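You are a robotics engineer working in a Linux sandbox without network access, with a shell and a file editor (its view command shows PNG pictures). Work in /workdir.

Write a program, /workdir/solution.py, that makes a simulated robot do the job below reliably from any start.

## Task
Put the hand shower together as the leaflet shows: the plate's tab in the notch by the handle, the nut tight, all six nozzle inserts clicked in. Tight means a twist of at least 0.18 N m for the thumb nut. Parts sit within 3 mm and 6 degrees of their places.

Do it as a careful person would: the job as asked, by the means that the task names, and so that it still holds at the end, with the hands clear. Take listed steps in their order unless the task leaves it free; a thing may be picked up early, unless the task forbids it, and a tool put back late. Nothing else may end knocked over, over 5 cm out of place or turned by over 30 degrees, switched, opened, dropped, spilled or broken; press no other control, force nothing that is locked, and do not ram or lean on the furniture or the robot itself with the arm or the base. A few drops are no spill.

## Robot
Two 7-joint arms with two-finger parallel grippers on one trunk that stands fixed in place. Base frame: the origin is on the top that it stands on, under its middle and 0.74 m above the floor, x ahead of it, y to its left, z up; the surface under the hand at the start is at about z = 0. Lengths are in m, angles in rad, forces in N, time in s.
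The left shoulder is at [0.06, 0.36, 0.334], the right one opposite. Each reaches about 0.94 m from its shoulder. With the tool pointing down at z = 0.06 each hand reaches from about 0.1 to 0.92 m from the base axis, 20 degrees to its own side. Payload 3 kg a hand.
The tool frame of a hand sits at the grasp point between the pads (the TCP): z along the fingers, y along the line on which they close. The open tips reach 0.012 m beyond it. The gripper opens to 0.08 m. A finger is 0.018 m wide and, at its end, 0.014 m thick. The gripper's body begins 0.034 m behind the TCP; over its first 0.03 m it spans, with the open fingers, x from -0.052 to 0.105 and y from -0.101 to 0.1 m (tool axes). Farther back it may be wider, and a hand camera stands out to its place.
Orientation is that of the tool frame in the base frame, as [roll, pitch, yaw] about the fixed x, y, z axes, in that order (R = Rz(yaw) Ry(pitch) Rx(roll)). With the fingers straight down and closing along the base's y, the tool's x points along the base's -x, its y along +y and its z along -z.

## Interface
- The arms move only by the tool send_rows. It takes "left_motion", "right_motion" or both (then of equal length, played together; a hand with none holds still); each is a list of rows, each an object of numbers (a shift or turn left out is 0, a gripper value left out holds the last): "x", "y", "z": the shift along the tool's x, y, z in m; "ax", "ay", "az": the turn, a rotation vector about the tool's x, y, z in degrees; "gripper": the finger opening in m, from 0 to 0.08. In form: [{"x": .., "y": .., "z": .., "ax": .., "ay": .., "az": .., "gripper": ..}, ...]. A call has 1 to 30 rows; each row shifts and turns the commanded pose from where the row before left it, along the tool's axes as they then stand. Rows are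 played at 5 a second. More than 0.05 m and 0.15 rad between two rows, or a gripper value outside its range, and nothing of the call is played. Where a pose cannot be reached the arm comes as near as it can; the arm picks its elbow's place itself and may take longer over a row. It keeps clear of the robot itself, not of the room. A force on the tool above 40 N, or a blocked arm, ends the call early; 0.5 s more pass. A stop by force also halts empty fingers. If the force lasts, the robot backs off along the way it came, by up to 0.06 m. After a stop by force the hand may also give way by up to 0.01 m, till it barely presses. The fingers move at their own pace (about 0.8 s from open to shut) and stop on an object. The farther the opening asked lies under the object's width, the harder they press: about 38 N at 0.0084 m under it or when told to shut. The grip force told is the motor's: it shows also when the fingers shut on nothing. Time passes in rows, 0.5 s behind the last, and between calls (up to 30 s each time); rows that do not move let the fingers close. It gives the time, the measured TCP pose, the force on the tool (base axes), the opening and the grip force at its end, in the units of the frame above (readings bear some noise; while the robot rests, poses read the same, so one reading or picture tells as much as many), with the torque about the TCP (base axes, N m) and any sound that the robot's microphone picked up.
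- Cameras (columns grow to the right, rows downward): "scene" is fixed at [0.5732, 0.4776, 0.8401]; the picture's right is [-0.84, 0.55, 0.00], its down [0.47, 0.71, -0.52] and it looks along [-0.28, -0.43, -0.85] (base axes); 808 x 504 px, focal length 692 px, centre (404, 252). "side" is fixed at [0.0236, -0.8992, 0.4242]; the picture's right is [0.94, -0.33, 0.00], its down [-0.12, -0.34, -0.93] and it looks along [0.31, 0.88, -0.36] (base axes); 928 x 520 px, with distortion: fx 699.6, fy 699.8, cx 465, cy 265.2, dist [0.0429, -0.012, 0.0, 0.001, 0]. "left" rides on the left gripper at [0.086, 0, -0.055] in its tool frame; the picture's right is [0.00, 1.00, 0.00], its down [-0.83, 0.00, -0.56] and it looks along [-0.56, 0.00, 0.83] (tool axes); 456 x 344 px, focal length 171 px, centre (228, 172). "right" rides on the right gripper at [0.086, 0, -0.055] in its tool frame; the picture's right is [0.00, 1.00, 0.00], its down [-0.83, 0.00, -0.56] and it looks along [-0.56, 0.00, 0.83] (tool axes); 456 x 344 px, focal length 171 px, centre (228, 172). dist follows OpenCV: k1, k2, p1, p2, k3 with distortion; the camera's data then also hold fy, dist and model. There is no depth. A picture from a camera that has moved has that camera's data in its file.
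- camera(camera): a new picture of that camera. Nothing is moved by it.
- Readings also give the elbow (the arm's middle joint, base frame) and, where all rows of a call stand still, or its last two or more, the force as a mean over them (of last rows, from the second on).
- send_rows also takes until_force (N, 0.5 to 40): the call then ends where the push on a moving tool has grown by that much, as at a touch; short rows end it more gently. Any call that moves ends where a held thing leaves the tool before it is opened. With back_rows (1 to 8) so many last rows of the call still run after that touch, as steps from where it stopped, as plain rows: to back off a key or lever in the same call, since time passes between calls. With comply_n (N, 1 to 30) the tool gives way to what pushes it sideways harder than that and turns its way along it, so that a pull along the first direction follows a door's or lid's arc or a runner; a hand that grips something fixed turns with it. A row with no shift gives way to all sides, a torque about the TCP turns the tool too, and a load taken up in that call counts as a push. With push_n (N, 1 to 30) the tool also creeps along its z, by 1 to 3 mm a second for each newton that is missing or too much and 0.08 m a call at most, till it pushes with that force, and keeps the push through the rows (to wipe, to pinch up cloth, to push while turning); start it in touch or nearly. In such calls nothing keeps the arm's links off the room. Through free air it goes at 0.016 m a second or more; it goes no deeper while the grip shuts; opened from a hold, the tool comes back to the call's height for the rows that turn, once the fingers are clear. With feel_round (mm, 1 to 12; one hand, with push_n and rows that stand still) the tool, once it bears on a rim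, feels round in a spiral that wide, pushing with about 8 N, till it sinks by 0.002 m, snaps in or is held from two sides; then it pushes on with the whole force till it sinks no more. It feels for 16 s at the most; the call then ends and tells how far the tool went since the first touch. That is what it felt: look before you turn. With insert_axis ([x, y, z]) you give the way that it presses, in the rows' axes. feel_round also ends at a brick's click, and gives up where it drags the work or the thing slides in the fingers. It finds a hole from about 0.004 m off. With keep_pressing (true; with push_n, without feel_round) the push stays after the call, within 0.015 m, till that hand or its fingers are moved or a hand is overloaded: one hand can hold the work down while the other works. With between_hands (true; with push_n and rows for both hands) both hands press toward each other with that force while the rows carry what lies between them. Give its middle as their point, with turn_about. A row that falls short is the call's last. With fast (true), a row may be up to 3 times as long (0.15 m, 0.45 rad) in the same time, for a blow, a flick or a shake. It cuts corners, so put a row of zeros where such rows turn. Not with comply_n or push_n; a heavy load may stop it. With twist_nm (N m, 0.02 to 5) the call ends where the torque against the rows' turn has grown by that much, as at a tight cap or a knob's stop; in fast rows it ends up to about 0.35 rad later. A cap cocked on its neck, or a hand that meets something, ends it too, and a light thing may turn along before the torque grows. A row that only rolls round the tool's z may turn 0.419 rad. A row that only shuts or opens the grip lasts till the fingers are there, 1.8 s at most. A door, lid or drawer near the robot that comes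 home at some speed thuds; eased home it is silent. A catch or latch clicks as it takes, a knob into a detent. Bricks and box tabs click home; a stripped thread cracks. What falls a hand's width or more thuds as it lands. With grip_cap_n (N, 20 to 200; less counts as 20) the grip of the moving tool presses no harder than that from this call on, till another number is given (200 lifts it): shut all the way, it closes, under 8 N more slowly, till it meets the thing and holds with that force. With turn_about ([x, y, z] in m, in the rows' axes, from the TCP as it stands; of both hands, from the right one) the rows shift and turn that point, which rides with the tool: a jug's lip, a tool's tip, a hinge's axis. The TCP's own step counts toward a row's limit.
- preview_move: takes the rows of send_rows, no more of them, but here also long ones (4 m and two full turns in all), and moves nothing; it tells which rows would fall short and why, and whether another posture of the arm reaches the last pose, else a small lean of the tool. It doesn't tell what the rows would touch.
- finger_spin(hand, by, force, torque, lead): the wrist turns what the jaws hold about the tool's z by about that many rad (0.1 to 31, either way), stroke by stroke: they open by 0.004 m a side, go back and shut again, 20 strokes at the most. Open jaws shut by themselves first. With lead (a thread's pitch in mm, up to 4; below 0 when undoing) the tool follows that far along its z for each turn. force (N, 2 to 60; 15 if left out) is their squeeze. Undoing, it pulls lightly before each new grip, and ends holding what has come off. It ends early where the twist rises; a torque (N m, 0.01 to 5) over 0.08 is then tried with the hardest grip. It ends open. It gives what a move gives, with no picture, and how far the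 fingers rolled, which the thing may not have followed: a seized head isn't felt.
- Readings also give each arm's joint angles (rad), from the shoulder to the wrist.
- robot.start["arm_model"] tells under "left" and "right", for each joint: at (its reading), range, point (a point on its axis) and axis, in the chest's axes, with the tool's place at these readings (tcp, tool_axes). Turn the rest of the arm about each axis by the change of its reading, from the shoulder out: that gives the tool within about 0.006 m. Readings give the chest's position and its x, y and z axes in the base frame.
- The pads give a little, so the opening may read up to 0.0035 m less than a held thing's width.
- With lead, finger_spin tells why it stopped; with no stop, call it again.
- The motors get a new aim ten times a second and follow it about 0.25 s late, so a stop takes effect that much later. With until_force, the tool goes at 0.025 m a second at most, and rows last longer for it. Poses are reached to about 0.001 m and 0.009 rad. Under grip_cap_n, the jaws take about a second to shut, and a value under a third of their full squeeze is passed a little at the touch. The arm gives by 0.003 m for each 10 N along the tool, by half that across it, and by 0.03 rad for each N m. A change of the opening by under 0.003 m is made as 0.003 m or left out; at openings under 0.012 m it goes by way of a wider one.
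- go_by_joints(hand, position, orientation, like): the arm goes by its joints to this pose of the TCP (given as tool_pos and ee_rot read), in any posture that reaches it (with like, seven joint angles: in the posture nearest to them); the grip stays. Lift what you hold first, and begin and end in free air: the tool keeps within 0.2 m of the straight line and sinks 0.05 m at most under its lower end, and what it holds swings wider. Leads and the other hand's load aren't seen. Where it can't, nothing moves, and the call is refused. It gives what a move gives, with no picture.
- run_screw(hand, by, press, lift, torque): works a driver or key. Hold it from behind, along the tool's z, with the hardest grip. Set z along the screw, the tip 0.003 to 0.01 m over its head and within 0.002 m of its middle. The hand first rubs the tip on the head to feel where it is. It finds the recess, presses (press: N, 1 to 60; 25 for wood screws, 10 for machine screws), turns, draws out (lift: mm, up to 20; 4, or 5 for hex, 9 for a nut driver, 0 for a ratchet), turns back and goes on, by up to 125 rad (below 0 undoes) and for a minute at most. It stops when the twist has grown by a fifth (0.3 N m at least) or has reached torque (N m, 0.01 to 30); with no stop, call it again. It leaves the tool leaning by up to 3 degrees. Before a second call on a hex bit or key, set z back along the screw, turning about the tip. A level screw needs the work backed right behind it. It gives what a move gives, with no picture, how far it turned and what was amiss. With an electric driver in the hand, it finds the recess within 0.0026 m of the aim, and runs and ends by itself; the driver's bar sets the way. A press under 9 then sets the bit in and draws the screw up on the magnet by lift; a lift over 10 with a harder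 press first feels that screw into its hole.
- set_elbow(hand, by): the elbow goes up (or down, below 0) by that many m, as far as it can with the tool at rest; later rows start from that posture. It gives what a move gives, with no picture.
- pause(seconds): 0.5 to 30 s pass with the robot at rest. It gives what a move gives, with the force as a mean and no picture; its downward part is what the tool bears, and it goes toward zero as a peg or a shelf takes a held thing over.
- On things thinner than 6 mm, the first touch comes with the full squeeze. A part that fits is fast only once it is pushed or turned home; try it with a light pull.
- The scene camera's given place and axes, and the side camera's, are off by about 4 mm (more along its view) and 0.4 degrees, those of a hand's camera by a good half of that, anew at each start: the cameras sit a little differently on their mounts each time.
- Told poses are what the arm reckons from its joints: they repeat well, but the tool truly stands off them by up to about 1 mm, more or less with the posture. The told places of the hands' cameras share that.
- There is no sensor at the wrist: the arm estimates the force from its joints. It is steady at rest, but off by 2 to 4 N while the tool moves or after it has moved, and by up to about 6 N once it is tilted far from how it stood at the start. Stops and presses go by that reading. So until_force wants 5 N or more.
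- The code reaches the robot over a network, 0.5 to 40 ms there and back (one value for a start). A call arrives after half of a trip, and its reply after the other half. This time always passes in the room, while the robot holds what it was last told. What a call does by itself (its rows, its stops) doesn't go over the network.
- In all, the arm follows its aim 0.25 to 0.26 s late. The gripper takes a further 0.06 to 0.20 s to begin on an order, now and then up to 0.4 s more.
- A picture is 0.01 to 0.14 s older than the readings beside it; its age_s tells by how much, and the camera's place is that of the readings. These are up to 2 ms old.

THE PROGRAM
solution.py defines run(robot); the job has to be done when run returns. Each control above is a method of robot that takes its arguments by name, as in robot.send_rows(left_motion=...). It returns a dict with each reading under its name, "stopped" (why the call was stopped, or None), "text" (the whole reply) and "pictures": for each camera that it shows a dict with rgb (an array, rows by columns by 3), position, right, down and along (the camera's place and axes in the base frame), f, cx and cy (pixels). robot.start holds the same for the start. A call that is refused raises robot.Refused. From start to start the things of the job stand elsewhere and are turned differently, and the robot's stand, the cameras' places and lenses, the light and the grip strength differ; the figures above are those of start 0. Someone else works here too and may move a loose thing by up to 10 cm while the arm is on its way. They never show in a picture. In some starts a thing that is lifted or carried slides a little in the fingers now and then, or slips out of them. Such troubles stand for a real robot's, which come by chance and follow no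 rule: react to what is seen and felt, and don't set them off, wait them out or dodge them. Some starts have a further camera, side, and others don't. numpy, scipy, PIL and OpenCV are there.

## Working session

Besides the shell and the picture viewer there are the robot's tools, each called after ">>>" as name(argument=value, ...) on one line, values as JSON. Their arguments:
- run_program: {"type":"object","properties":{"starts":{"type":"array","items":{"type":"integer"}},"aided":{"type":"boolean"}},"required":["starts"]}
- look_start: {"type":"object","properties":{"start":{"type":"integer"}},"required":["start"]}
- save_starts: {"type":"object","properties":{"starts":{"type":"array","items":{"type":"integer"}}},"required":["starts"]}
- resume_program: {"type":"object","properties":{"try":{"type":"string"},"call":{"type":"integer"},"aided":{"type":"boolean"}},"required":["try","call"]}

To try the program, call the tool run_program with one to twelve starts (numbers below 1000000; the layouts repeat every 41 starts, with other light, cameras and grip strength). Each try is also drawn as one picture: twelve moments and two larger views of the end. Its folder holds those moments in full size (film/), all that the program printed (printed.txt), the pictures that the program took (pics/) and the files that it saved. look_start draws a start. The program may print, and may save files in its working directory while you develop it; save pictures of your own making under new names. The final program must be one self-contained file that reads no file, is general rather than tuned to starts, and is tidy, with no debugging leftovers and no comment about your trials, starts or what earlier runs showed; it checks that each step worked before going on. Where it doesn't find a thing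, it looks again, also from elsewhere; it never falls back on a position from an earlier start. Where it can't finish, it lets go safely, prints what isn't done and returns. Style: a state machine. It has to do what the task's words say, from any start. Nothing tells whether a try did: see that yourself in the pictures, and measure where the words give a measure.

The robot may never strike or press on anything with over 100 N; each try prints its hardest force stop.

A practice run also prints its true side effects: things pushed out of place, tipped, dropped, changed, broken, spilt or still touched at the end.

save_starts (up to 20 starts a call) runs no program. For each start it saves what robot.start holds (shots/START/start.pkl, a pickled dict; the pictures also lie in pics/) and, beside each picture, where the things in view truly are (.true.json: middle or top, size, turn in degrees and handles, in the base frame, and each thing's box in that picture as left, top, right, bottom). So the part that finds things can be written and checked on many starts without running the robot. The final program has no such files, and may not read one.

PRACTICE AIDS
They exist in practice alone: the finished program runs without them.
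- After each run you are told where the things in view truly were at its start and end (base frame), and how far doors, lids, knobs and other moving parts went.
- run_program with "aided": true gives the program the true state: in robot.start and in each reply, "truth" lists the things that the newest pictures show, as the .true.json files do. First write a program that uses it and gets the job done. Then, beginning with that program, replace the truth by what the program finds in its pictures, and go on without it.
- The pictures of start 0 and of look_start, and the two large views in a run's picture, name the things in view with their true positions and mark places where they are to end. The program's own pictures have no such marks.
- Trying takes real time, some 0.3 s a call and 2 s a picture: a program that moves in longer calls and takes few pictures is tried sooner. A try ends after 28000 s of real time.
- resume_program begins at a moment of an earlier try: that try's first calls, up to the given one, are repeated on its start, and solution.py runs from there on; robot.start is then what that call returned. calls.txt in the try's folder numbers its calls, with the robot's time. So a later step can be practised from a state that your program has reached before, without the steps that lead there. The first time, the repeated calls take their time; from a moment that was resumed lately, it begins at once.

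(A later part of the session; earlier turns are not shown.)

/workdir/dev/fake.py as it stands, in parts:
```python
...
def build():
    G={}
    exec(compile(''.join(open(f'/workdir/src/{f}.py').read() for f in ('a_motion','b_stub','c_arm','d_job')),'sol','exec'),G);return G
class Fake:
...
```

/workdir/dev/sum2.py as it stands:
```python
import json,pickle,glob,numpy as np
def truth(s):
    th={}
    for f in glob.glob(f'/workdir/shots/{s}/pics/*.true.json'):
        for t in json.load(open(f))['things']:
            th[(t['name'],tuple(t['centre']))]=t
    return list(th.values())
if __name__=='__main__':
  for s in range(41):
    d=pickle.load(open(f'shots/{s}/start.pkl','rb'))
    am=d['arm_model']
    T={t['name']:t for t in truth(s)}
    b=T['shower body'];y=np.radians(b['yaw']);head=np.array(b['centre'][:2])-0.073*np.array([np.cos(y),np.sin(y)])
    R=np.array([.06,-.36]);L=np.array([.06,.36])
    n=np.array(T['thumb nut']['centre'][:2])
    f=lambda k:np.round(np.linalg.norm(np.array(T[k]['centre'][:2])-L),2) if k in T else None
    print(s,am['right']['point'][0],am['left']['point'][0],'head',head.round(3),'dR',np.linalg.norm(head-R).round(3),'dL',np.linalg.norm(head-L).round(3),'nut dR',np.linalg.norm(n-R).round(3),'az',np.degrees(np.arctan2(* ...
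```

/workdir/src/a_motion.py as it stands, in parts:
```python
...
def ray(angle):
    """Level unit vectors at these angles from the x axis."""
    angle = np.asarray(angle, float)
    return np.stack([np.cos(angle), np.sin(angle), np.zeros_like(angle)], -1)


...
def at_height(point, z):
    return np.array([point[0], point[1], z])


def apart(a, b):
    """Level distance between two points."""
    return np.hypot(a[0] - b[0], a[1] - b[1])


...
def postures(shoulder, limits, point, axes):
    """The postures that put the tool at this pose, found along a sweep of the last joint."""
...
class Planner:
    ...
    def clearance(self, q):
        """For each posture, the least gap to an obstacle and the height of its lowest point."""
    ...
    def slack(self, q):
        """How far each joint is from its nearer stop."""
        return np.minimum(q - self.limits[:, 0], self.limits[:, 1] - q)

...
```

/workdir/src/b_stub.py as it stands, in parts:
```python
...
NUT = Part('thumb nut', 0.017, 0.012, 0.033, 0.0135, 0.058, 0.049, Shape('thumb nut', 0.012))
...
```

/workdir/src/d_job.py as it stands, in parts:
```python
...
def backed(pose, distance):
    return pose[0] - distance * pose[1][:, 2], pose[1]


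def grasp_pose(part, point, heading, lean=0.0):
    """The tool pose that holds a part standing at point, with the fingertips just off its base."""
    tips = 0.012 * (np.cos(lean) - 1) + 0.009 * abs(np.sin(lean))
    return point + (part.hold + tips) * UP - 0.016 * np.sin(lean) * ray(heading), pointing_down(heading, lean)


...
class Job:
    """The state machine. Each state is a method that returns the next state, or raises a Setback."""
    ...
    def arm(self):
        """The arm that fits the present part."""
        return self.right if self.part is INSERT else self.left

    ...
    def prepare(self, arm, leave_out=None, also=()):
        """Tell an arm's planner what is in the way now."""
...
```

```bash
cd /workdir; cat > dev/t12.py <<'E'
from fake import *
G=build();globals().update({k:v for k,v in G.items() if k[0]!='_'})
np.set_printoptions(precision=3,suppress=True,linewidth=200)
r=Fake(G,13);J=Job(r);arm=J.right;P=arm.planner;J.prepare(arm);P.opening=.053;P.other_arm=np.empty((0,3)),np.empty(0)
az=np.radians(-60)
for rr in(.117,.126,.14):
 for lean in(0,10,18,25,30):
  for back in(0,.04,.075):
    g=grasp_pose(NUT,at_height(P.shoulder,0)+rr*ray(az),az,-np.radians(lean));g=backed(g,back)
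    Q=postures(P.shoulder,P.limits,*g);Q=Q[(np.abs(Q[:,0])<2.4)&(np.abs(Q[:,2])<1.3)]
    if len(Q):
        k=P.slack(Q).min(1).argmax();print(rr,lean,back,Q[k],P.slack(Q).min(1).max().round(3),P.clearance(Q[k:k+1]),apart(g[0],P.shoulder).round(3))
    else:print(rr,lean,back,None)
E
cd dev; python3 t12.py
```

```text
0.117 0 0 [-1.497  0.299  0.168  2.995 -2.818  0.156 -0.608] 0.042 (array([-0.029]), array([0.004])) 0.117
0.117 0 0.04 None
0.117 0 0.075 None
0.117 10 0 [-1.092  0.383 -0.165  2.879 -2.699 -0.061 -0.648] 0.157 (array([-0.015]), array([0.005])) 0.12
0.117 10 0.04 [-0.697  0.239 -0.524  2.905 -2.724 -0.221 -0.588] 0.132 (array([-0.001]), array([0.044])) 0.127
0.117 10 0.075 [ 0.02   0.183 -1.227  2.915 -2.732 -0.366 -0.568] 0.122 (array([0.011]), array([0.079])) 0.133
0.117 18 0 [-0.852  0.489 -0.361  2.787 -2.613 -0.238 -0.688] 0.25 (array([-0.004]), array([0.006])) 0.122
0.117 18 0.04 [-0.585  0.384 -0.599  2.794 -2.667 -0.382 -0.608] 0.194 (array([0.012]), array([0.044])) 0.134
0.117 18 0.075 [-0.374  0.295 -0.78   2.779 -2.778 -0.495 -0.468] 0.081 (array([0.025]), array([0.077])) 0.145
0.117 25 0 [-0.765  0.59  -0.393  2.689 -2.66  -0.382 -0.588] 0.194 (array([0.006]), array([0.006])) 0.124
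0.117 25 0.04 [-0.669  0.481 -0.462  2.678 -2.775 -0.498 -0.448] 0.078 (array([0.021]), array([0.042])) 0.141
0.117 25 0.075 None
0.117 30 0 [-0.777  0.652 -0.346  2.614 -2.746 -0.469 -0.468] 0.107 (array([0.012]), array([0.004])) 0.125
0.117 30 0.04 None
0.117 30 0.075 None
0.126 0 0 [-1.481  0.302  0.159  2.973 -2.793  0.138 -0.628] 0.064 (array([-0.02]), array([0.003])) 0.126
0.126 0 0.04 [-1.125  0.092 -0.126  3.014 -2.837 -0.038 -0.508] 0.023 (array([-0.018]), array([0.043])) 0.126
0.126 0 0.075 None
0.126 10 0 [-1.063  0.388 -0.19   2.858 -2.674 -0.083 -0.668] 0.179 (array([-0.006]), array([0.005])) 0.129
0.126 10 0.04 [-0.671  0.252 -0.548  2.881 -2.7   -0.239 -0.608] 0.156 (array([0.006]), array([0.044])) 0.136
0.126 10 0.075 [-0.023  0.201 -1.185  2.89  -2.709 -0.381 -0.588] 0.146 (array([0.02]), array([0.079])) 0.142
0.126 18 0 [-0.818  0.498 -0.391  2.765 -2.587 -0.264 -0.708] 0.271 (array([0.005]), array([0.006])) 0.131
0.126 18 0.04 [-0.588  0.394 -0.587  2.765 -2.676 -0.399 -0.588] 0.177 (array([0.02]), array([0.044])) 0.143
0.126 18 0.075 [-0.409  0.304 -0.739  2.75  -2.789 -0.508 -0.448] 0.068 (array([0.034]), array([0.077])) 0.154
0.126 25 0 [-0.768  0.594 -0.379  2.66  -2.687 -0.401 -0.548] 0.175 (array([0.015]), array([0.006])) 0.133
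0.126 25 0.04 [-1.403  0.486  0.432  2.648  2.8   -0.514  0.412] 0.062 (array([0.029]), array([0.042])) 0.15
0.126 25 0.075 None
0.126 30 0 [-1.308  0.655  0.329  2.586  2.773 -0.487  0.432] 0.089 (array([0.021]), array([0.004])) 0.134
0.126 30 0.04 None
0.126 30 0.075 None
0.14 0 0 [-1.444  0.307  0.134  2.938 -2.76   0.109 -0.648] 0.099 (array([-0.006]), array([0.003])) 0.14
0.14 0 0.04 [-1.067  0.11  -0.185  2.978 -2.796 -0.06  -0.548] 0.059 (array([-0.004]), array([0.044])) 0.14
0.14 0 0.075 [-2.043 -0.092  0.822  2.999 -2.822 -0.216 -0.488] 0.038 (array([-0.004]), array([0.078])) 0.14
0.14 10 0 [-1.015  0.398 -0.229  2.823 -2.642 -0.117 -0.688] 0.214 (array([0.008]), array([0.005])) 0.143
0.14 10 0.04 [-1.459  0.275  0.579  2.844  2.668 -0.268  0.632] 0.193 (array([0.019]), array([0.044])) 0.15
0.14 10 0.075 [-0.081  0.227 -1.124  2.851 -2.682 -0.405 -0.608] 0.171 (array([0.034]), array([0.079])) 0.156
0.14 18 0 [-1.31   0.512  0.411  2.725  2.586 -0.3    0.692] 0.276 (array([0.019]), array([0.006])) 0.145
0.14 18 0.04 [-0.604  0.408 -0.559  2.72  -2.699 -0.425 -0.548] 0.151 (array([0.034]), array([0.044])) 0.157
0.14 18 0.075 [-0.472  0.315 -0.665  2.704 -2.814 -0.527 -0.408] 0.048 (array([0.047]), array([0.077])) 0.168
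0.14 25 0 [-0.767  0.604 -0.37   2.616 -2.712 -0.432 -0.508] 0.144 (array([0.029]), array([0.006])) 0.147
0.14 25 0.04 [-0.702  0.499 -0.416  2.604 -2.815 -0.541 -0.388] 0.035 (array([0.043]), array([0.042])) 0.164
0.14 25 0.075 None
0.14 30 0 [-1.299  0.662  0.313  2.543  2.801 -0.517  0.392] 0.059 (array([0.035]), array([0.004])) 0.148
0.14 30 0.04 None
0.14 30 0.075 [ 0.034 -0.313 -1.272  3.01  -0.475  0.835 -2.808] 0.027 (array([0.065]), array([0.069])) 0.186
```

```bash
cd /workdir; ls; ls src dev runs; wc -l src/*; cat dev/mk.sh; cat src/a_motion.py
```

```text
__pycache__
dev
pics
runs
shots
solution.py
src
start0
dev:
cal_left1.npy
e1.py
e2.py
e3.py
e4.py
e5.py
exp.sh
fake.py
geo.py
kin0.py
lib0.py
m.png
m2.png
mk.sh
mont.py
sc0.png
sc1.png
sc2.png
sc3.png
sum.py
sum2.py
t1.py
t10.py
t11.py
t12.py
t2.py
t3.py
t4.py
t5.py
t6.py
t7.py
t8.py
t9.py

runs:
002_start1
005_start1
006_start13
007_start1
008_start1
009_start1
010_start1
011_start1
012_start1
013_start1
014_start1
015_start1
016_start1
017_start13
018_start13
019_start1
020_start1
021_start1
022_start0
022_start13
022_start22
022_start7

src:
a_motion.py
b_stub.py
c_arm.py
d_job.py
z_dev.py
  300 src/a_motion.py
   68 src/b_stub.py
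  114 src/c_arm.py
  503 src/d_job.py
   70 src/z_dev.py
 1055 total
#!/bin/bash
# mk.sh stub|dev|final
cd /workdir/src
case $1 in
 stub) cat a_motion.py b_stub.py c_arm.py d_job.py z_dev.py $2 > ../solution.py;;
 dev) cat a_motion.py b_vision.py c_arm.py d_job.py z_dev.py $2 > ../solution.py;;
 final) cat a_motion.py b_vision.py c_arm.py d_job.py > ../solution.py;;
esac
python3 -m py_compile ../solution.py
"""Put the hand shower together with two arms and their hand cameras.

The left hand stacks the flow disc, rotor, face plate and spray ring on the body's stud and slides
the body to where both arms reach it. The right hand hands the thumb nut over and holds the handle
while the left screws the nut down, then clicks the six inserts in. Lengths are in m, angles in rad.
"""
from collections import namedtuple

import cv2
import numpy as np
from scipy.ndimage import map_coordinates
from scipy.optimize import least_squares
from scipy.spatial.transform import Rotation

UP = np.array([0.0, 0.0, 1.0])


class Setback(Exception):
    """A step did not work; the state machine decides what to try next."""


class OutOfReach(Setback):
    """No clear posture of the arm does the move."""


# ------------------------------------------------------------------------------------ geometry

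def turn(axis, angle):
    """Rotation matrices about the x (0), y (1) or z (2) axis, for one angle or an array of them."""
    angle = np.asarray(angle, float)
    i, j = (axis + 1) % 3, (axis + 2) % 3
    matrix = np.zeros(angle.shape + (3, 3))
    matrix[..., axis, axis] = 1
    matrix[..., i, i] = matrix[..., j, j] = np.cos(angle)
    matrix[..., j, i], matrix[..., i, j] = np.sin(angle), -np.sin(angle)
    return matrix


def ray(angle):
    """Level unit vectors at these angles from the x axis."""
    angle = np.asarray(angle, float)
    return np.stack([np.cos(angle), np.sin(angle), np.zeros_like(angle)], -1)


def bearing(vector):
    return np.arctan2(vector[1], vector[0])


def wrap(angle):
    return (angle + np.pi) % (2 * np.pi) - np.pi


def at_height(point, z):
    return np.array([point[0], point[1], z])


def apart(a, b):
    """Level distance between two points."""
    return np.hypot(a[0] - b[0], a[1] - b[1])


def pointing_down(heading, lean=0.0):
    """Tool axes with the camera on the side of heading; a positive lean lifts the camera."""
    return turn(2, heading) @ np.diag([1.0, -1.0, -1.0]) @ turn(1, lean)


def between(a, b, share):
    """The pose that lies this share of the way from pose a to pose b."""
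    swing = Rotation.from_matrix(a[1].T @ b[1]).as_rotvec()
    return a[0] + share * (b[0] - a[0]), a[1] @ Rotation.from_rotvec(share * swing).as_matrix()


def gap(a, b):
    """Distance and angle between two poses."""
    return np.linalg.norm(b[0] - a[0]), Rotation.from_matrix(a[1].T @ b[1]).magnitude()


class Box(namedtuple('Box', 'centre half axes', defaults=[np.eye(3)])):
    def distance(self, points):
        out = np.abs((points - self.centre) @ self.axes) - self.half
        return np.linalg.norm(np.maximum(out, 0), axis=-1) + np.minimum(out.max(-1), 0)


class Post(namedtuple('Post', 'centre radius foot top')):
    """An upright cylinder."""

    def distance(self, points):
        side = np.hypot(points[..., 0] - self.centre[0], points[..., 1] - self.centre[1]) - self.radius
        ends = np.maximum(self.foot - points[..., 2], points[..., 2] - self.top)
        return np.hypot(np.maximum(side, 0), np.maximum(ends, 0)) + np.minimum(np.maximum(side, ends), 0)


# Walls, the shelf over the table, and the robot's mast with its foot and clamp.
FIXTURES = [
    Box((1.22, 0, 0), (0.5, 2, 2)), Box((0, 1.1, 0), (2, 0.5, 2)), Box((0, -1.4, 0), (2, 0.5, 2)),
    Box((0.95, 0, 1.14), (0.5, 2, 0.5)),
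    Post((0, 0), 0.052, 0, 0.055), Post((0, 0), 0.035, 0, 0.13),
    Box((0, 0, 0.097), (0.083, 0.023, 0.011)),
    Box((-0.08, 0, 0.37), (0.02, 0.02, 0.28), turn(1, -0.32)),
]


# ---------------------------------------------------------------------------------- kinematics

JOINT_AXES = (2, 1, 2, 1, 2, 1, 2)
LINKS = np.array([[0, 0, 0], [0, 0, 0], [0.0825, 0, 0.316], [-0.0825, 0, 0.384], [0, 0, 0],
                  [-0.088, 0, 0], [0, 0, 0.207]])
JOINT_SIGNS = {'right': np.ones(7), 'left': np.array([-1.0, 1, -1, 1, -1, 1, -1])}
# Balls that cover an arm: link, place from the link's far end, radius.
BALLS = (
    [(1, (0, y, 0), 0.062) for y in (-0.07, 0.07)] + [(1, (0, 0, z), 0.062) for z in (0.1, 0.19)]
    + [(2, (-0.06, 0, -0.05), 0.06)] + [(2, (0, y, 0), 0.06) for y in (-0.05, 0.05)]
    + [(3, (0, 0, z), 0.058) for z in (-0.29, -0.21)]
    + [(4, (0, y, z), r) for y in (-0.055, 0.055) for z, r in ((-0.11, 0.045), (0, 0.055))]
    + [(5, (0, 0, z), 0.049) for z in (-0.01, 0.04)]
    + [(6, (0, 0, -0.125), 0.046), (6, (-0.056, 0, -0.122), 0.03)]
    + [(6, (0, y, -0.066), 0.032) for y in (-0.07, -0.035, 0, 0.035, 0.07)]
    + [(6, (0, y, -0.095), 0.032) for y in (-0.07, 0.07)]
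    + [(6, (0.05, 0, -0.08), 0.016), (6, (0.088, 0, -0.058), 0.019)])


def chain(shoulder, q):
    """Far ends and axes of the seven links, for postures q of shape (n, 7)."""
    end, axes, links = shoulder, np.eye(3), []
    for joint, (axis, link) in enumerate(zip(JOINT_AXES, LINKS)):
        axes = axes @ turn(axis, q[:, joint])
        end = end + axes @ link
        links.append((end, axes))
    return links


def postures(shoulder, limits, point, axes):
    """The postures that put the tool at this pose, found along a sweep of the last joint."""
    q7 = np.tile(np.arange(*limits[6], 0.02), 4)
    wrist_branch = np.repeat([1, 1, -1, -1], len(q7) // 4)
    shoulder_branch = np.repeat([1, -1, 1, -1], len(q7) // 4)
    link6 = axes @ turn(2, -q7)
    span = point - axes @ LINKS[6] - link6 @ LINKS[5] - shoulder
    upper, fore = np.linalg.norm(LINKS[2:4], axis=1)
    with np.errstate(invalid='ignore'):
        q4 = np.arccos(((span ** 2).sum(1) - upper ** 2 - fore ** 2) / (2 * upper * fore))
        q4 += np.arcsin(LINKS[2, 0] / upper) - np.arcsin(LINKS[3, 0] / fore)
        span4 = turn(1, -q4) @ LINKS[2] + LINKS[3]
        span6 = np.einsum('nji,nj->ni', link6, span)
        q6 = np.arctan2(-span6[:, 0], span6[:, 2])
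        q6 += wrist_branch * np.arccos(span4[:, 2] / np.hypot(span6[:, 0], span6[:, 2]))
        q6 = wrap(q6 - 1.5) + 1.5
        span5 = np.einsum('nij,nj->ni', turn(1, q6), span6) * np.sign(span4[:, :1])
        q5 = -np.arctan2(span5[:, 1], span5[:, 0])
        link3 = link6 @ turn(1, -q6) @ turn(2, -q5) @ turn(1, -q4)
        q2 = shoulder_branch * np.arccos(np.clip(link3[:, 2, 2], -1, 1))
        link3 = link3 * shoulder_branch[:, None, None]
        q = np.stack([np.arctan2(link3[:, 1, 2], link3[:, 0, 2]), q2,
                      np.arctan2(link3[:, 2, 1], -link3[:, 2, 0]), q4, q5, q6, q7], 1)
    return q[((q > limits[:, 0]) & (q < limits[:, 1])).all(1)]


def follow(shoulder, q, points, axes):
    """Postures near q that put the tool at the given poses, and by how much they miss them."""
    for _ in range(4):
        links = chain(shoulder, q)
        tool, tool_axes = links[-1]
        error = np.hstack([points - tool, 0.5 * np.cross(tool_axes, axes, axis=1).sum(2)])
        jacobian = np.empty((len(q), 6, 7))
        for joint, axis in enumerate(JOINT_AXES):
            direction = links[joint][1][:, :, axis]
            jacobian[:, :3, joint] = np.cross(direction, tool - links[max(joint - 1, 0)][0])
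            jacobian[:, 3:, joint] = direction
        pull = np.linalg.solve(jacobian @ jacobian.transpose(0, 2, 1) + 1e-4 * np.eye(6), error[..., None])
        q = q + (jacobian.transpose(0, 2, 1) @ pull)[..., 0]
    return q, np.linalg.norm(error, axis=1)


class Planner:
    """Chooses postures for one arm, and joint paths between them that keep clear of the room."""

    TRAVEL_FLOOR = 0.06     # between places the arm stays above all that lies on the table
    TRAVEL_GAP = 0.02

    def __init__(self, hand, model):
        self.shoulder = np.array(model['point'][1]) + 0.334 * UP
        self.limits = np.sort(np.array(model['range']) * JOINT_SIGNS[hand][:, None], axis=1)
        self.limits[6] += (0.2, -0.2)       # at the last joint's stop the elbow would swing out
        self.base = [Post(self.shoulder, 0.09, 0, 0.06), Post(self.shoulder, 0.114, 0.055, 0.1),
                     Post(self.shoulder, 0.058, 0, 0.38)]
        self.obstacles = []
        self.other_arm = np.empty((0, 3)), np.empty(0)
        self.opening = 0.08
        self.load_radius = 0.0
        self.random = np.random.default_rng(0)

    def tool_pose(self, q):
        point, axes = chain(self.shoulder, q[None])[-1]
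        return point[0], axes[0]

    def balls(self, q):
        """Centres (n, balls, 3) and radii of the balls round the arm, its fingers and its load."""
        half = self.opening / 2
        balls = BALLS + [(6, (0, side * (half + out), z), radius) for side in (-1, 1)
                         for out, z, radius in ((0.007, 0, 0.01), (0.016, -0.022, 0.012))]
        if self.load_radius > 0.02:
            balls += [(6, (self.load_radius - 0.01) * ray(a), 0.01) for a in np.arange(8) * np.pi / 4]
        links = chain(self.shoulder, q)
        centres = np.stack([links[k][0] + links[k][1] @ np.array(place) for k, place, _ in balls], 1)
        return centres, np.array([radius for _, _, radius in balls])

    def clearance(self, q):
        """For each posture, the least gap to an obstacle and the height of its lowest point."""
        centres, radii = self.balls(q)
        gaps = np.min([obstacle.distance(centres) for obstacle in self.obstacles], axis=0)
        outer = [k for k, ball in enumerate(BALLS) if ball[0] >= 4][0]
        for post in self.base:
            gaps[:, outer:] = np.minimum(gaps[:, outer:], post.distance(centres[:, outer:]))
        for centre, radius in zip(*self.other_arm):
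            gaps = np.minimum(gaps, np.linalg.norm(centres - centre, axis=2) - radius - 0.01)
        return (gaps - radii).min(1), (centres[..., 2] - radii).min(1)

    def slack(self, q):
        """How far each joint is from its nearer stop."""
        return np.minimum(q - self.limits[:, 0], self.limits[:, 1] - q)

    def strain(self, q):
        return (0.04 / np.maximum(self.slack(q), 0.005)).sum(1) + 0.3 * q[:, 2] ** 2

    def rank(self, routes, q_now):
        """{route number: (cost, first posture)} for the routes that the arm can follow.

        A route is a list of tool poses, joined by straight moves; all have equally many.
        """
        numbers, entries = [], []
        for number, route in enumerate(routes):
            q = postures(self.shoulder, self.limits, *route[0])
            q = q[(np.abs(q[:, 0]) < 2.4) & (np.abs(q[:, 2]) < 2.0)]
            for family in (q[np.abs(q[:, 4]) < 1.5], q[np.abs(q[:, 4]) >= 1.5]):
                cost = self.strain(family) + 0.3 * np.abs(family - q_now).max(1, initial=0)
                best = family[np.argsort(cost)[[k * k for k in range(16) if k * k < len(cost)]]]
                numbers += [number] * len(best)
                entries += list(best)
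        if not entries:
            return {}
        numbers, entries = np.array(numbers), np.array(entries)
        q, strain = entries, self.strain(entries)
        room, height = self.clearance(q)
        good = height > self.TRAVEL_FLOOR
        for leg in range(1, len(routes[0])):
            for share in (1 / 3, 2 / 3, 1):
                poses = [between(route[leg - 1], route[leg], share) for route in routes]
                q, miss = follow(self.shoulder, q, *(np.array(part)[numbers] for part in zip(*poses)))
                gaps, height = self.clearance(q)
                good &= (miss < 0.002) & (height > 0.001) & (self.slack(q).min(1) > 0.015)
                room, strain = np.minimum(room, gaps), np.maximum(strain, self.strain(q))
        good &= room > 0.001
        cost = strain + 0.3 * np.abs(entries - q_now).max(1) + 2 * np.maximum(1 - room / 0.035, 0) ** 2
        ranked = {}
        for k in np.argsort(cost):
            if good[k]:
                ranked.setdefault(numbers[k], (cost[k], entries[k]))
        return ranked

    def path(self, start, goal):
        """Postures from start to goal with clear straight joint moves between them."""
        ends = np.array([start, goal])
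        end_room, end_height = self.clearance(ends)

        def clear(a, b):
            q = np.linspace(a, b, 2 + int(np.abs(b - a).max() / 0.04))
            away = 0.03 * np.abs(q[:, None] - ends).max(2) - 0.004
            room, height = self.clearance(q)
            return ((room > np.minimum((end_room + away).min(1), self.TRAVEL_GAP))
                    & (height > np.minimum((end_height + away).min(1), self.TRAVEL_FLOOR))
                    & (chain(self.shoulder, q)[-1][1][:, 2, 2] < -0.6)).all()

        if clear(start, goal):
            return [start, goal]
        trees = [[[start]], [[goal]]]
        for attempt in range(1500):
            grown, other = trees[attempt % 2], trees[1 - attempt % 2]
            aim = start + self.random.uniform(-0.2, 1.2) * (goal - start) + self.random.normal(0, 0.45, 7)
            aim = np.clip(aim, self.limits[:, 0] + 0.06, self.limits[:, 1] - 0.06)
            branch = min(grown, key=lambda b: np.abs(b[-1] - aim).sum())
            tip = branch[-1] + (aim - branch[-1]) * min(1, 0.5 / np.abs(aim - branch[-1]).max())
            if clear(branch[-1], tip):
                grown.append(branch + [tip])
                nearest = min(other, key=lambda b: np.abs(b[-1] - tip).sum())
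                if clear(tip, nearest[-1]):
                    way = branch + [tip] + nearest[::-1]
                    return self.shorten(way[::-1] if attempt % 2 else way, clear)
        raise OutOfReach('no clear path')

    def shorten(self, way, clear):
        """Leave out the corners of a path, or pull them in, as far as it stays clear."""
        for share in (1, 0.5, 1, 0.5, 0.25, 1, 0.25):
            k = 1
            while k < len(way) - 1:
                corner = way[k] + share * ((way[k - 1] + way[k + 1]) / 2 - way[k])
                if clear(way[k - 1], corner) and clear(corner, way[k + 1]):
                    way[k:k + 1] = [] if share == 1 else [corner]
                    k -= share == 1
                k += 1
        return way
```

```bash
cd /workdir; cat src/b_stub.py src/c_arm.py src/z_dev.py
```

```text
# --------------------------------------------------------------------------------------- parts
Place = namedtuple('Place', 'point yaw')
Shape = namedtuple('Shape', 'name top')
Part = namedtuple('Part', 'name radius height width hold entry seat shape')
DISC = Part('flow disc', 0.027, 0.009, 0.053, 0.0135, 0.057, 0.012, Shape('flow disc', 0.009))
ROTOR = Part('rotor', 0.014, 0.012, 0.027, 0.0135, 0.057, 0.021, Shape('rotor', 0.012))
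PLATE = Part('face plate', 0.058, 0.019, 0.028, 0.023, 0.057, 0.030, Shape('face plate', 0.01))
RING = Part('spray ring', 0.0203, 0.008, 0.040, 0.0135, 0.057, 0.040, Shape('spray ring', 0.008))
NUT = Part('thumb nut', 0.017, 0.012, 0.033, 0.0135, 0.058, 0.049, Shape('thumb nut', 0.012))
INSERT = Part('nozzle insert', 0.01, 0.017, 0.0185, 0.0215, 0.042, 0.032, Shape('nozzle insert', 0.017))
BODY_SHAPE, HEAD_SHAPE = Shape('shower body', 0.035), Shape('shower body', 0.04001)
HOLE_ANGLES = np.radians([30, 90, 150, 210, 270, 330])
HOLE_CIRCLE = 0.038
HANDLE_WIDTH = 0.026
CAMERA = np.array([0.086, 0, -0.055])


def leaflet_box(foot):
    """The leaning leaflet and the space behind it; till it is found, all that it might take up."""
    point, yaw = foot or Place(np.array([0.41, -0.12, 0]), 0.0)
    axes = turn(2, yaw) @ turn(1, 0.484)
    return Box(point + axes @ (0.1, 0, 0.15), (0.1, 0.21 if foot else 0.42, 0.152), axes)


TRUTH = []


class View:
    def __init__(self, picture, mount, pose, width):
        self.picture, self.pose, self.width, self.truth = picture, pose, width, list(TRUTH)


def true_places(view, name):
    out = []
    for t in view.truth:
        if t['name'] == name:
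            yaw = np.radians(t['yaw'])
            back = {'shower body': 0.073, 'face plate': 0.0035}.get(name, 0)
            p = at_height(np.array(t['centre']) - back * ray(yaw), t['foot_top_z'][0])
            if name == 'leaflet':
                yaw += np.pi / 2
                p = p - 0.0965 * ray(yaw)
            out.append(Place(p, yaw))
    return out


def sight(view, shape, guess, reach):
    near = [p for p in true_places(view, shape.name) if apart(p.point, guess.point) < reach
            and abs(p.point[2] - guess.point[2]) < 0.009]
    return min(near, key=lambda p: apart(p.point, guess.point)) if near else None


def sight_in_hand(view, part, guess):
    return sight(view, part.shape, guess, 0.015)


def scan(views, shape, most=1):
    return [p for v in views for p in true_places(v, shape.name) if p.point[2] < 0.01]


def find_leaflet(views):
    return next(iter(scan(views, Shape('leaflet', 0))), None)


def fit_mount(views, shape, place):
    return np.zeros(6), place


# ---------------------------------------------------------------------------------------- arms

class Arm:
    """One arm with its gripper and camera. Both arms share the newest readings."""

    def __init__(self, robot, hand, readings):
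        self.robot, self.hand, self.readings = robot, hand, readings
        self.planner = Planner(hand, robot.start['arm_model'][hand])
        self.mount = np.zeros(6)    # how the camera sits off its told place
        self.load = None            # the part between the fingers

    @property
    def pose(self):
        axes = Rotation.from_euler('xyz', self.readings[f'{self.hand}_ee_rot']).as_matrix()
        return np.array(self.readings[f'{self.hand}_tool_pos']), axes

    @property
    def q(self):
        return np.array(self.readings[f'{self.hand}_joint angles']) * JOINT_SIGNS[self.hand]

    @property
    def width(self):
        return self.readings[f'{self.hand}_width']

    def call(self, control, **arguments):
        """Use a control of the robot, and notice if the load has left the fingers meanwhile."""
        try:
            reply = getattr(self.robot, control)(**arguments)
        except self.robot.Refused as refusal:
            raise OutOfReach(str(refusal)) from refusal
        self.readings.update(reply)
        if self.load and self.width < self.load.width - 0.006:
            lost, self.load = self.load, None
            raise Setback(f'the {lost.name} left the fingers')
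        return reply

    def play(self, rows, **options):
        for first in range(0, len(rows), 30):
            reply = self.call('send_rows', **{f'{self.hand}_motion': rows[first:first + 30]}, **options)
            if reply['stopped']:
                break
        return reply

    def rows_to(self, poses, step=0.03):
        rows, here = [], self.pose
        for pose in poses:
            start, (distance, angle) = here, gap(here, pose)
            count = int(max(distance / step, angle / 0.12)) + 1
            for k in range(count):
                there = between(start, pose, (k + 1) / count)
                shift = (there[0] - here[0]) @ here[1]
                swing = Rotation.from_matrix(here[1].T @ there[1]).as_rotvec(degrees=True)
                rows.append(dict(zip(('x', 'y', 'z', 'ax', 'ay', 'az'), map(float, [*shift, *swing]))))
                here = there
        return rows

    def reaches(self, poses):
        """Whether the robot itself finds these straight moves in reach."""
        reply = self.robot.preview_move(**{f'{self.hand}_motion': self.rows_to(poses, 0.05)[:30]})
        return 'every row is in reach' in reply['text']

    def move(self, pose, within=0.002):
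        """Go straight through free air, and correct what is left of the way."""
        for _ in range(3):
            reply = self.play(self.rows_to([pose]))
            if reply['stopped']:
                raise Setback(reply['stopped'])
            distance, angle = gap(self.pose, pose)
            if distance < within and angle < 0.02:
                return
        if distance > 0.003 or angle > 0.04:
            raise OutOfReach(f'the {self.hand} arm fell short')

    def feel(self, pose, force=10):
        """Go straight and slowly till the tool is there or meets something; true if it met."""
        return bool(self.play(self.rows_to([pose], 0.004), until_force=force)['stopped'])

    def travel(self, pose, q):
        """Go to a pose in posture q along a path that is clear of the room."""
        way = self.planner.path(self.q, q)
        stops = [posture for a, b in zip(way, way[1:])
                 for posture in np.linspace(a, b, 2 + int(np.abs(b - a).max() / 1.2))[1:]]
        halvings = 0
        while stops:
            point, axes = pose if len(stops) == 1 else self.planner.tool_pose(stops[0])
            try:
                reply = self.call('go_by_joints', hand=self.hand, position=point.tolist(),
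                                  orientation=Rotation.from_matrix(axes).as_euler('xyz').tolist(),
                                  like=(stops[0] * JOINT_SIGNS[self.hand]).tolist())
            except OutOfReach:
                halvings += 1
                if halvings > 6:
                    raise
                stops.insert(0, (self.q + stops[0]) / 2)
                continue
            if reply['stopped']:
                raise Setback(reply['stopped'])
            stops.pop(0)

    def open(self, opening):
        self.load = None
        if abs(self.width - opening) > 0.002:
            self.play([{'gripper': min(opening, 0.08)}])

    def shut(self, width, force=40):
        """Grip a thing of this width; true if the fingers have stopped on it."""
        self.play([{'gripper': 0.0}], grip_cap_n=force)
        return abs(self.width - width) < 0.003

    def look(self):
        picture = self.robot.camera(camera=self.hand)['pictures'][self.hand]
        return View(picture, self.mount, self.pose, self.width)


# ---- development hooks
import pickle, time
np.set_printoptions(precision=4, suppress=True, linewidth=200)
LOG = []
STATE = ['']
_run = run


def run(robot):
    global JOB
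    real_camera = robot.camera

    def look(self):
        reply = real_camera(camera=self.hand)
        if 'TRUTH' in globals():
            TRUTH[:] = reply.get('truth', [])
        picture = reply['pictures'][self.hand]
        import inspect
        stack = [f.function for f in inspect.stack()[1:5]]
        if picture is not None:
            LOG.append(dict(n=len(LOG), hand=self.hand, pic=picture, pose=self.pose, width=self.width, stack=stack,
                            truth=reply.get('truth'), load=self.load and self.load.name, t=self.readings['t'],
                            part=JOB.to_fit[0].name if JOB.to_fit else None, left=len(JOB.to_fit), mount=self.mount))
            with open('x_log.pkl', 'ab') as f:
                pickle.dump(LOG[-1], f)
            LOG[-1] = None
            print(f'      look {len(LOG) - 1} {stack[:2]} t={self.readings["t"]}')
        if self.load and reply.get('truth'):
            p, R = self.pose
            near = [t for t in reply['truth'] if t['name'] == self.load.name and t['centre'][2] > 0.06]
            for t in near:
                print('      in hand', ((np.array(t['centre']) - p) @ R * 1e3).round(1), 'tilt', t['tilt'], 'yaw', t['yaw'], 'w', self.width)
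        return View(picture, self.mount, self.pose, self.width)
    Arm.look = look
    real_call = Arm.call

    def call(self, control, **arguments):
        before = self.readings.get('text')
        try:
            return real_call(self, control, **arguments)
        except OutOfReach as e:
            print('      refused', control, str(e)[:50], self.hand, 'from', self.q.round(2), 'to', (np.array(arguments.get('like', 0)) * JOINT_SIGNS[self.hand]).round(2), self.pose[0], np.round(arguments.get('position', 0), 3), 'load', self.load and self.load.name)
            raise
        finally:
            text = self.readings.get('text') or ''
            if self.planner.obstacles:
                centres, radii = self.planner.balls(self.q[None])
                gaps = [(o.distance(centres) - radii).min() for o in self.planner.obstacles[:9]]
                if min(gaps) < 0.015 or self.planner.slack(self.q[None]).min() < 0:
                    print('      close', self.hand, control, int(np.argmin(gaps)), round(min(gaps), 3), self.q.round(2))
            if text is not before:
                notes = [l for l in text.split('\n') if l and not l.startswith(('left_', 'right_', 'chest', 't:', 'left joints', 'right joints'))]
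                if notes:
                    print('      note', self.hand, control, self.readings['t'], self.pose[0], self.readings[self.hand + '_force'], 'w', self.width, [n[:330] for n in notes])
    Arm.call = call
    for name in ('start survey_left calibrate_left pick bring_out put_on_stud check slide_body calibrate_right survey_right '
                 'hand_over_nut hold_handle screw_down change_hands click_in finish').split():
        def wrap_state(f, name=name):
            def g(self):
                print(f'== {name} {self.to_fit[0].name if self.to_fit else ""} t={self.left.readings["t"]} cpu={time.process_time():.0f}')
                return f(self)
            g.__name__ = name
            return g
        if hasattr(Job, name) and not hasattr(getattr(Job, name), 'wrapped'):
            setattr(Job, name, wrap_state(getattr(Job, name)))
            getattr(Job, name).wrapped = True
    JOB = Job(robot)
    JOB.run()
```

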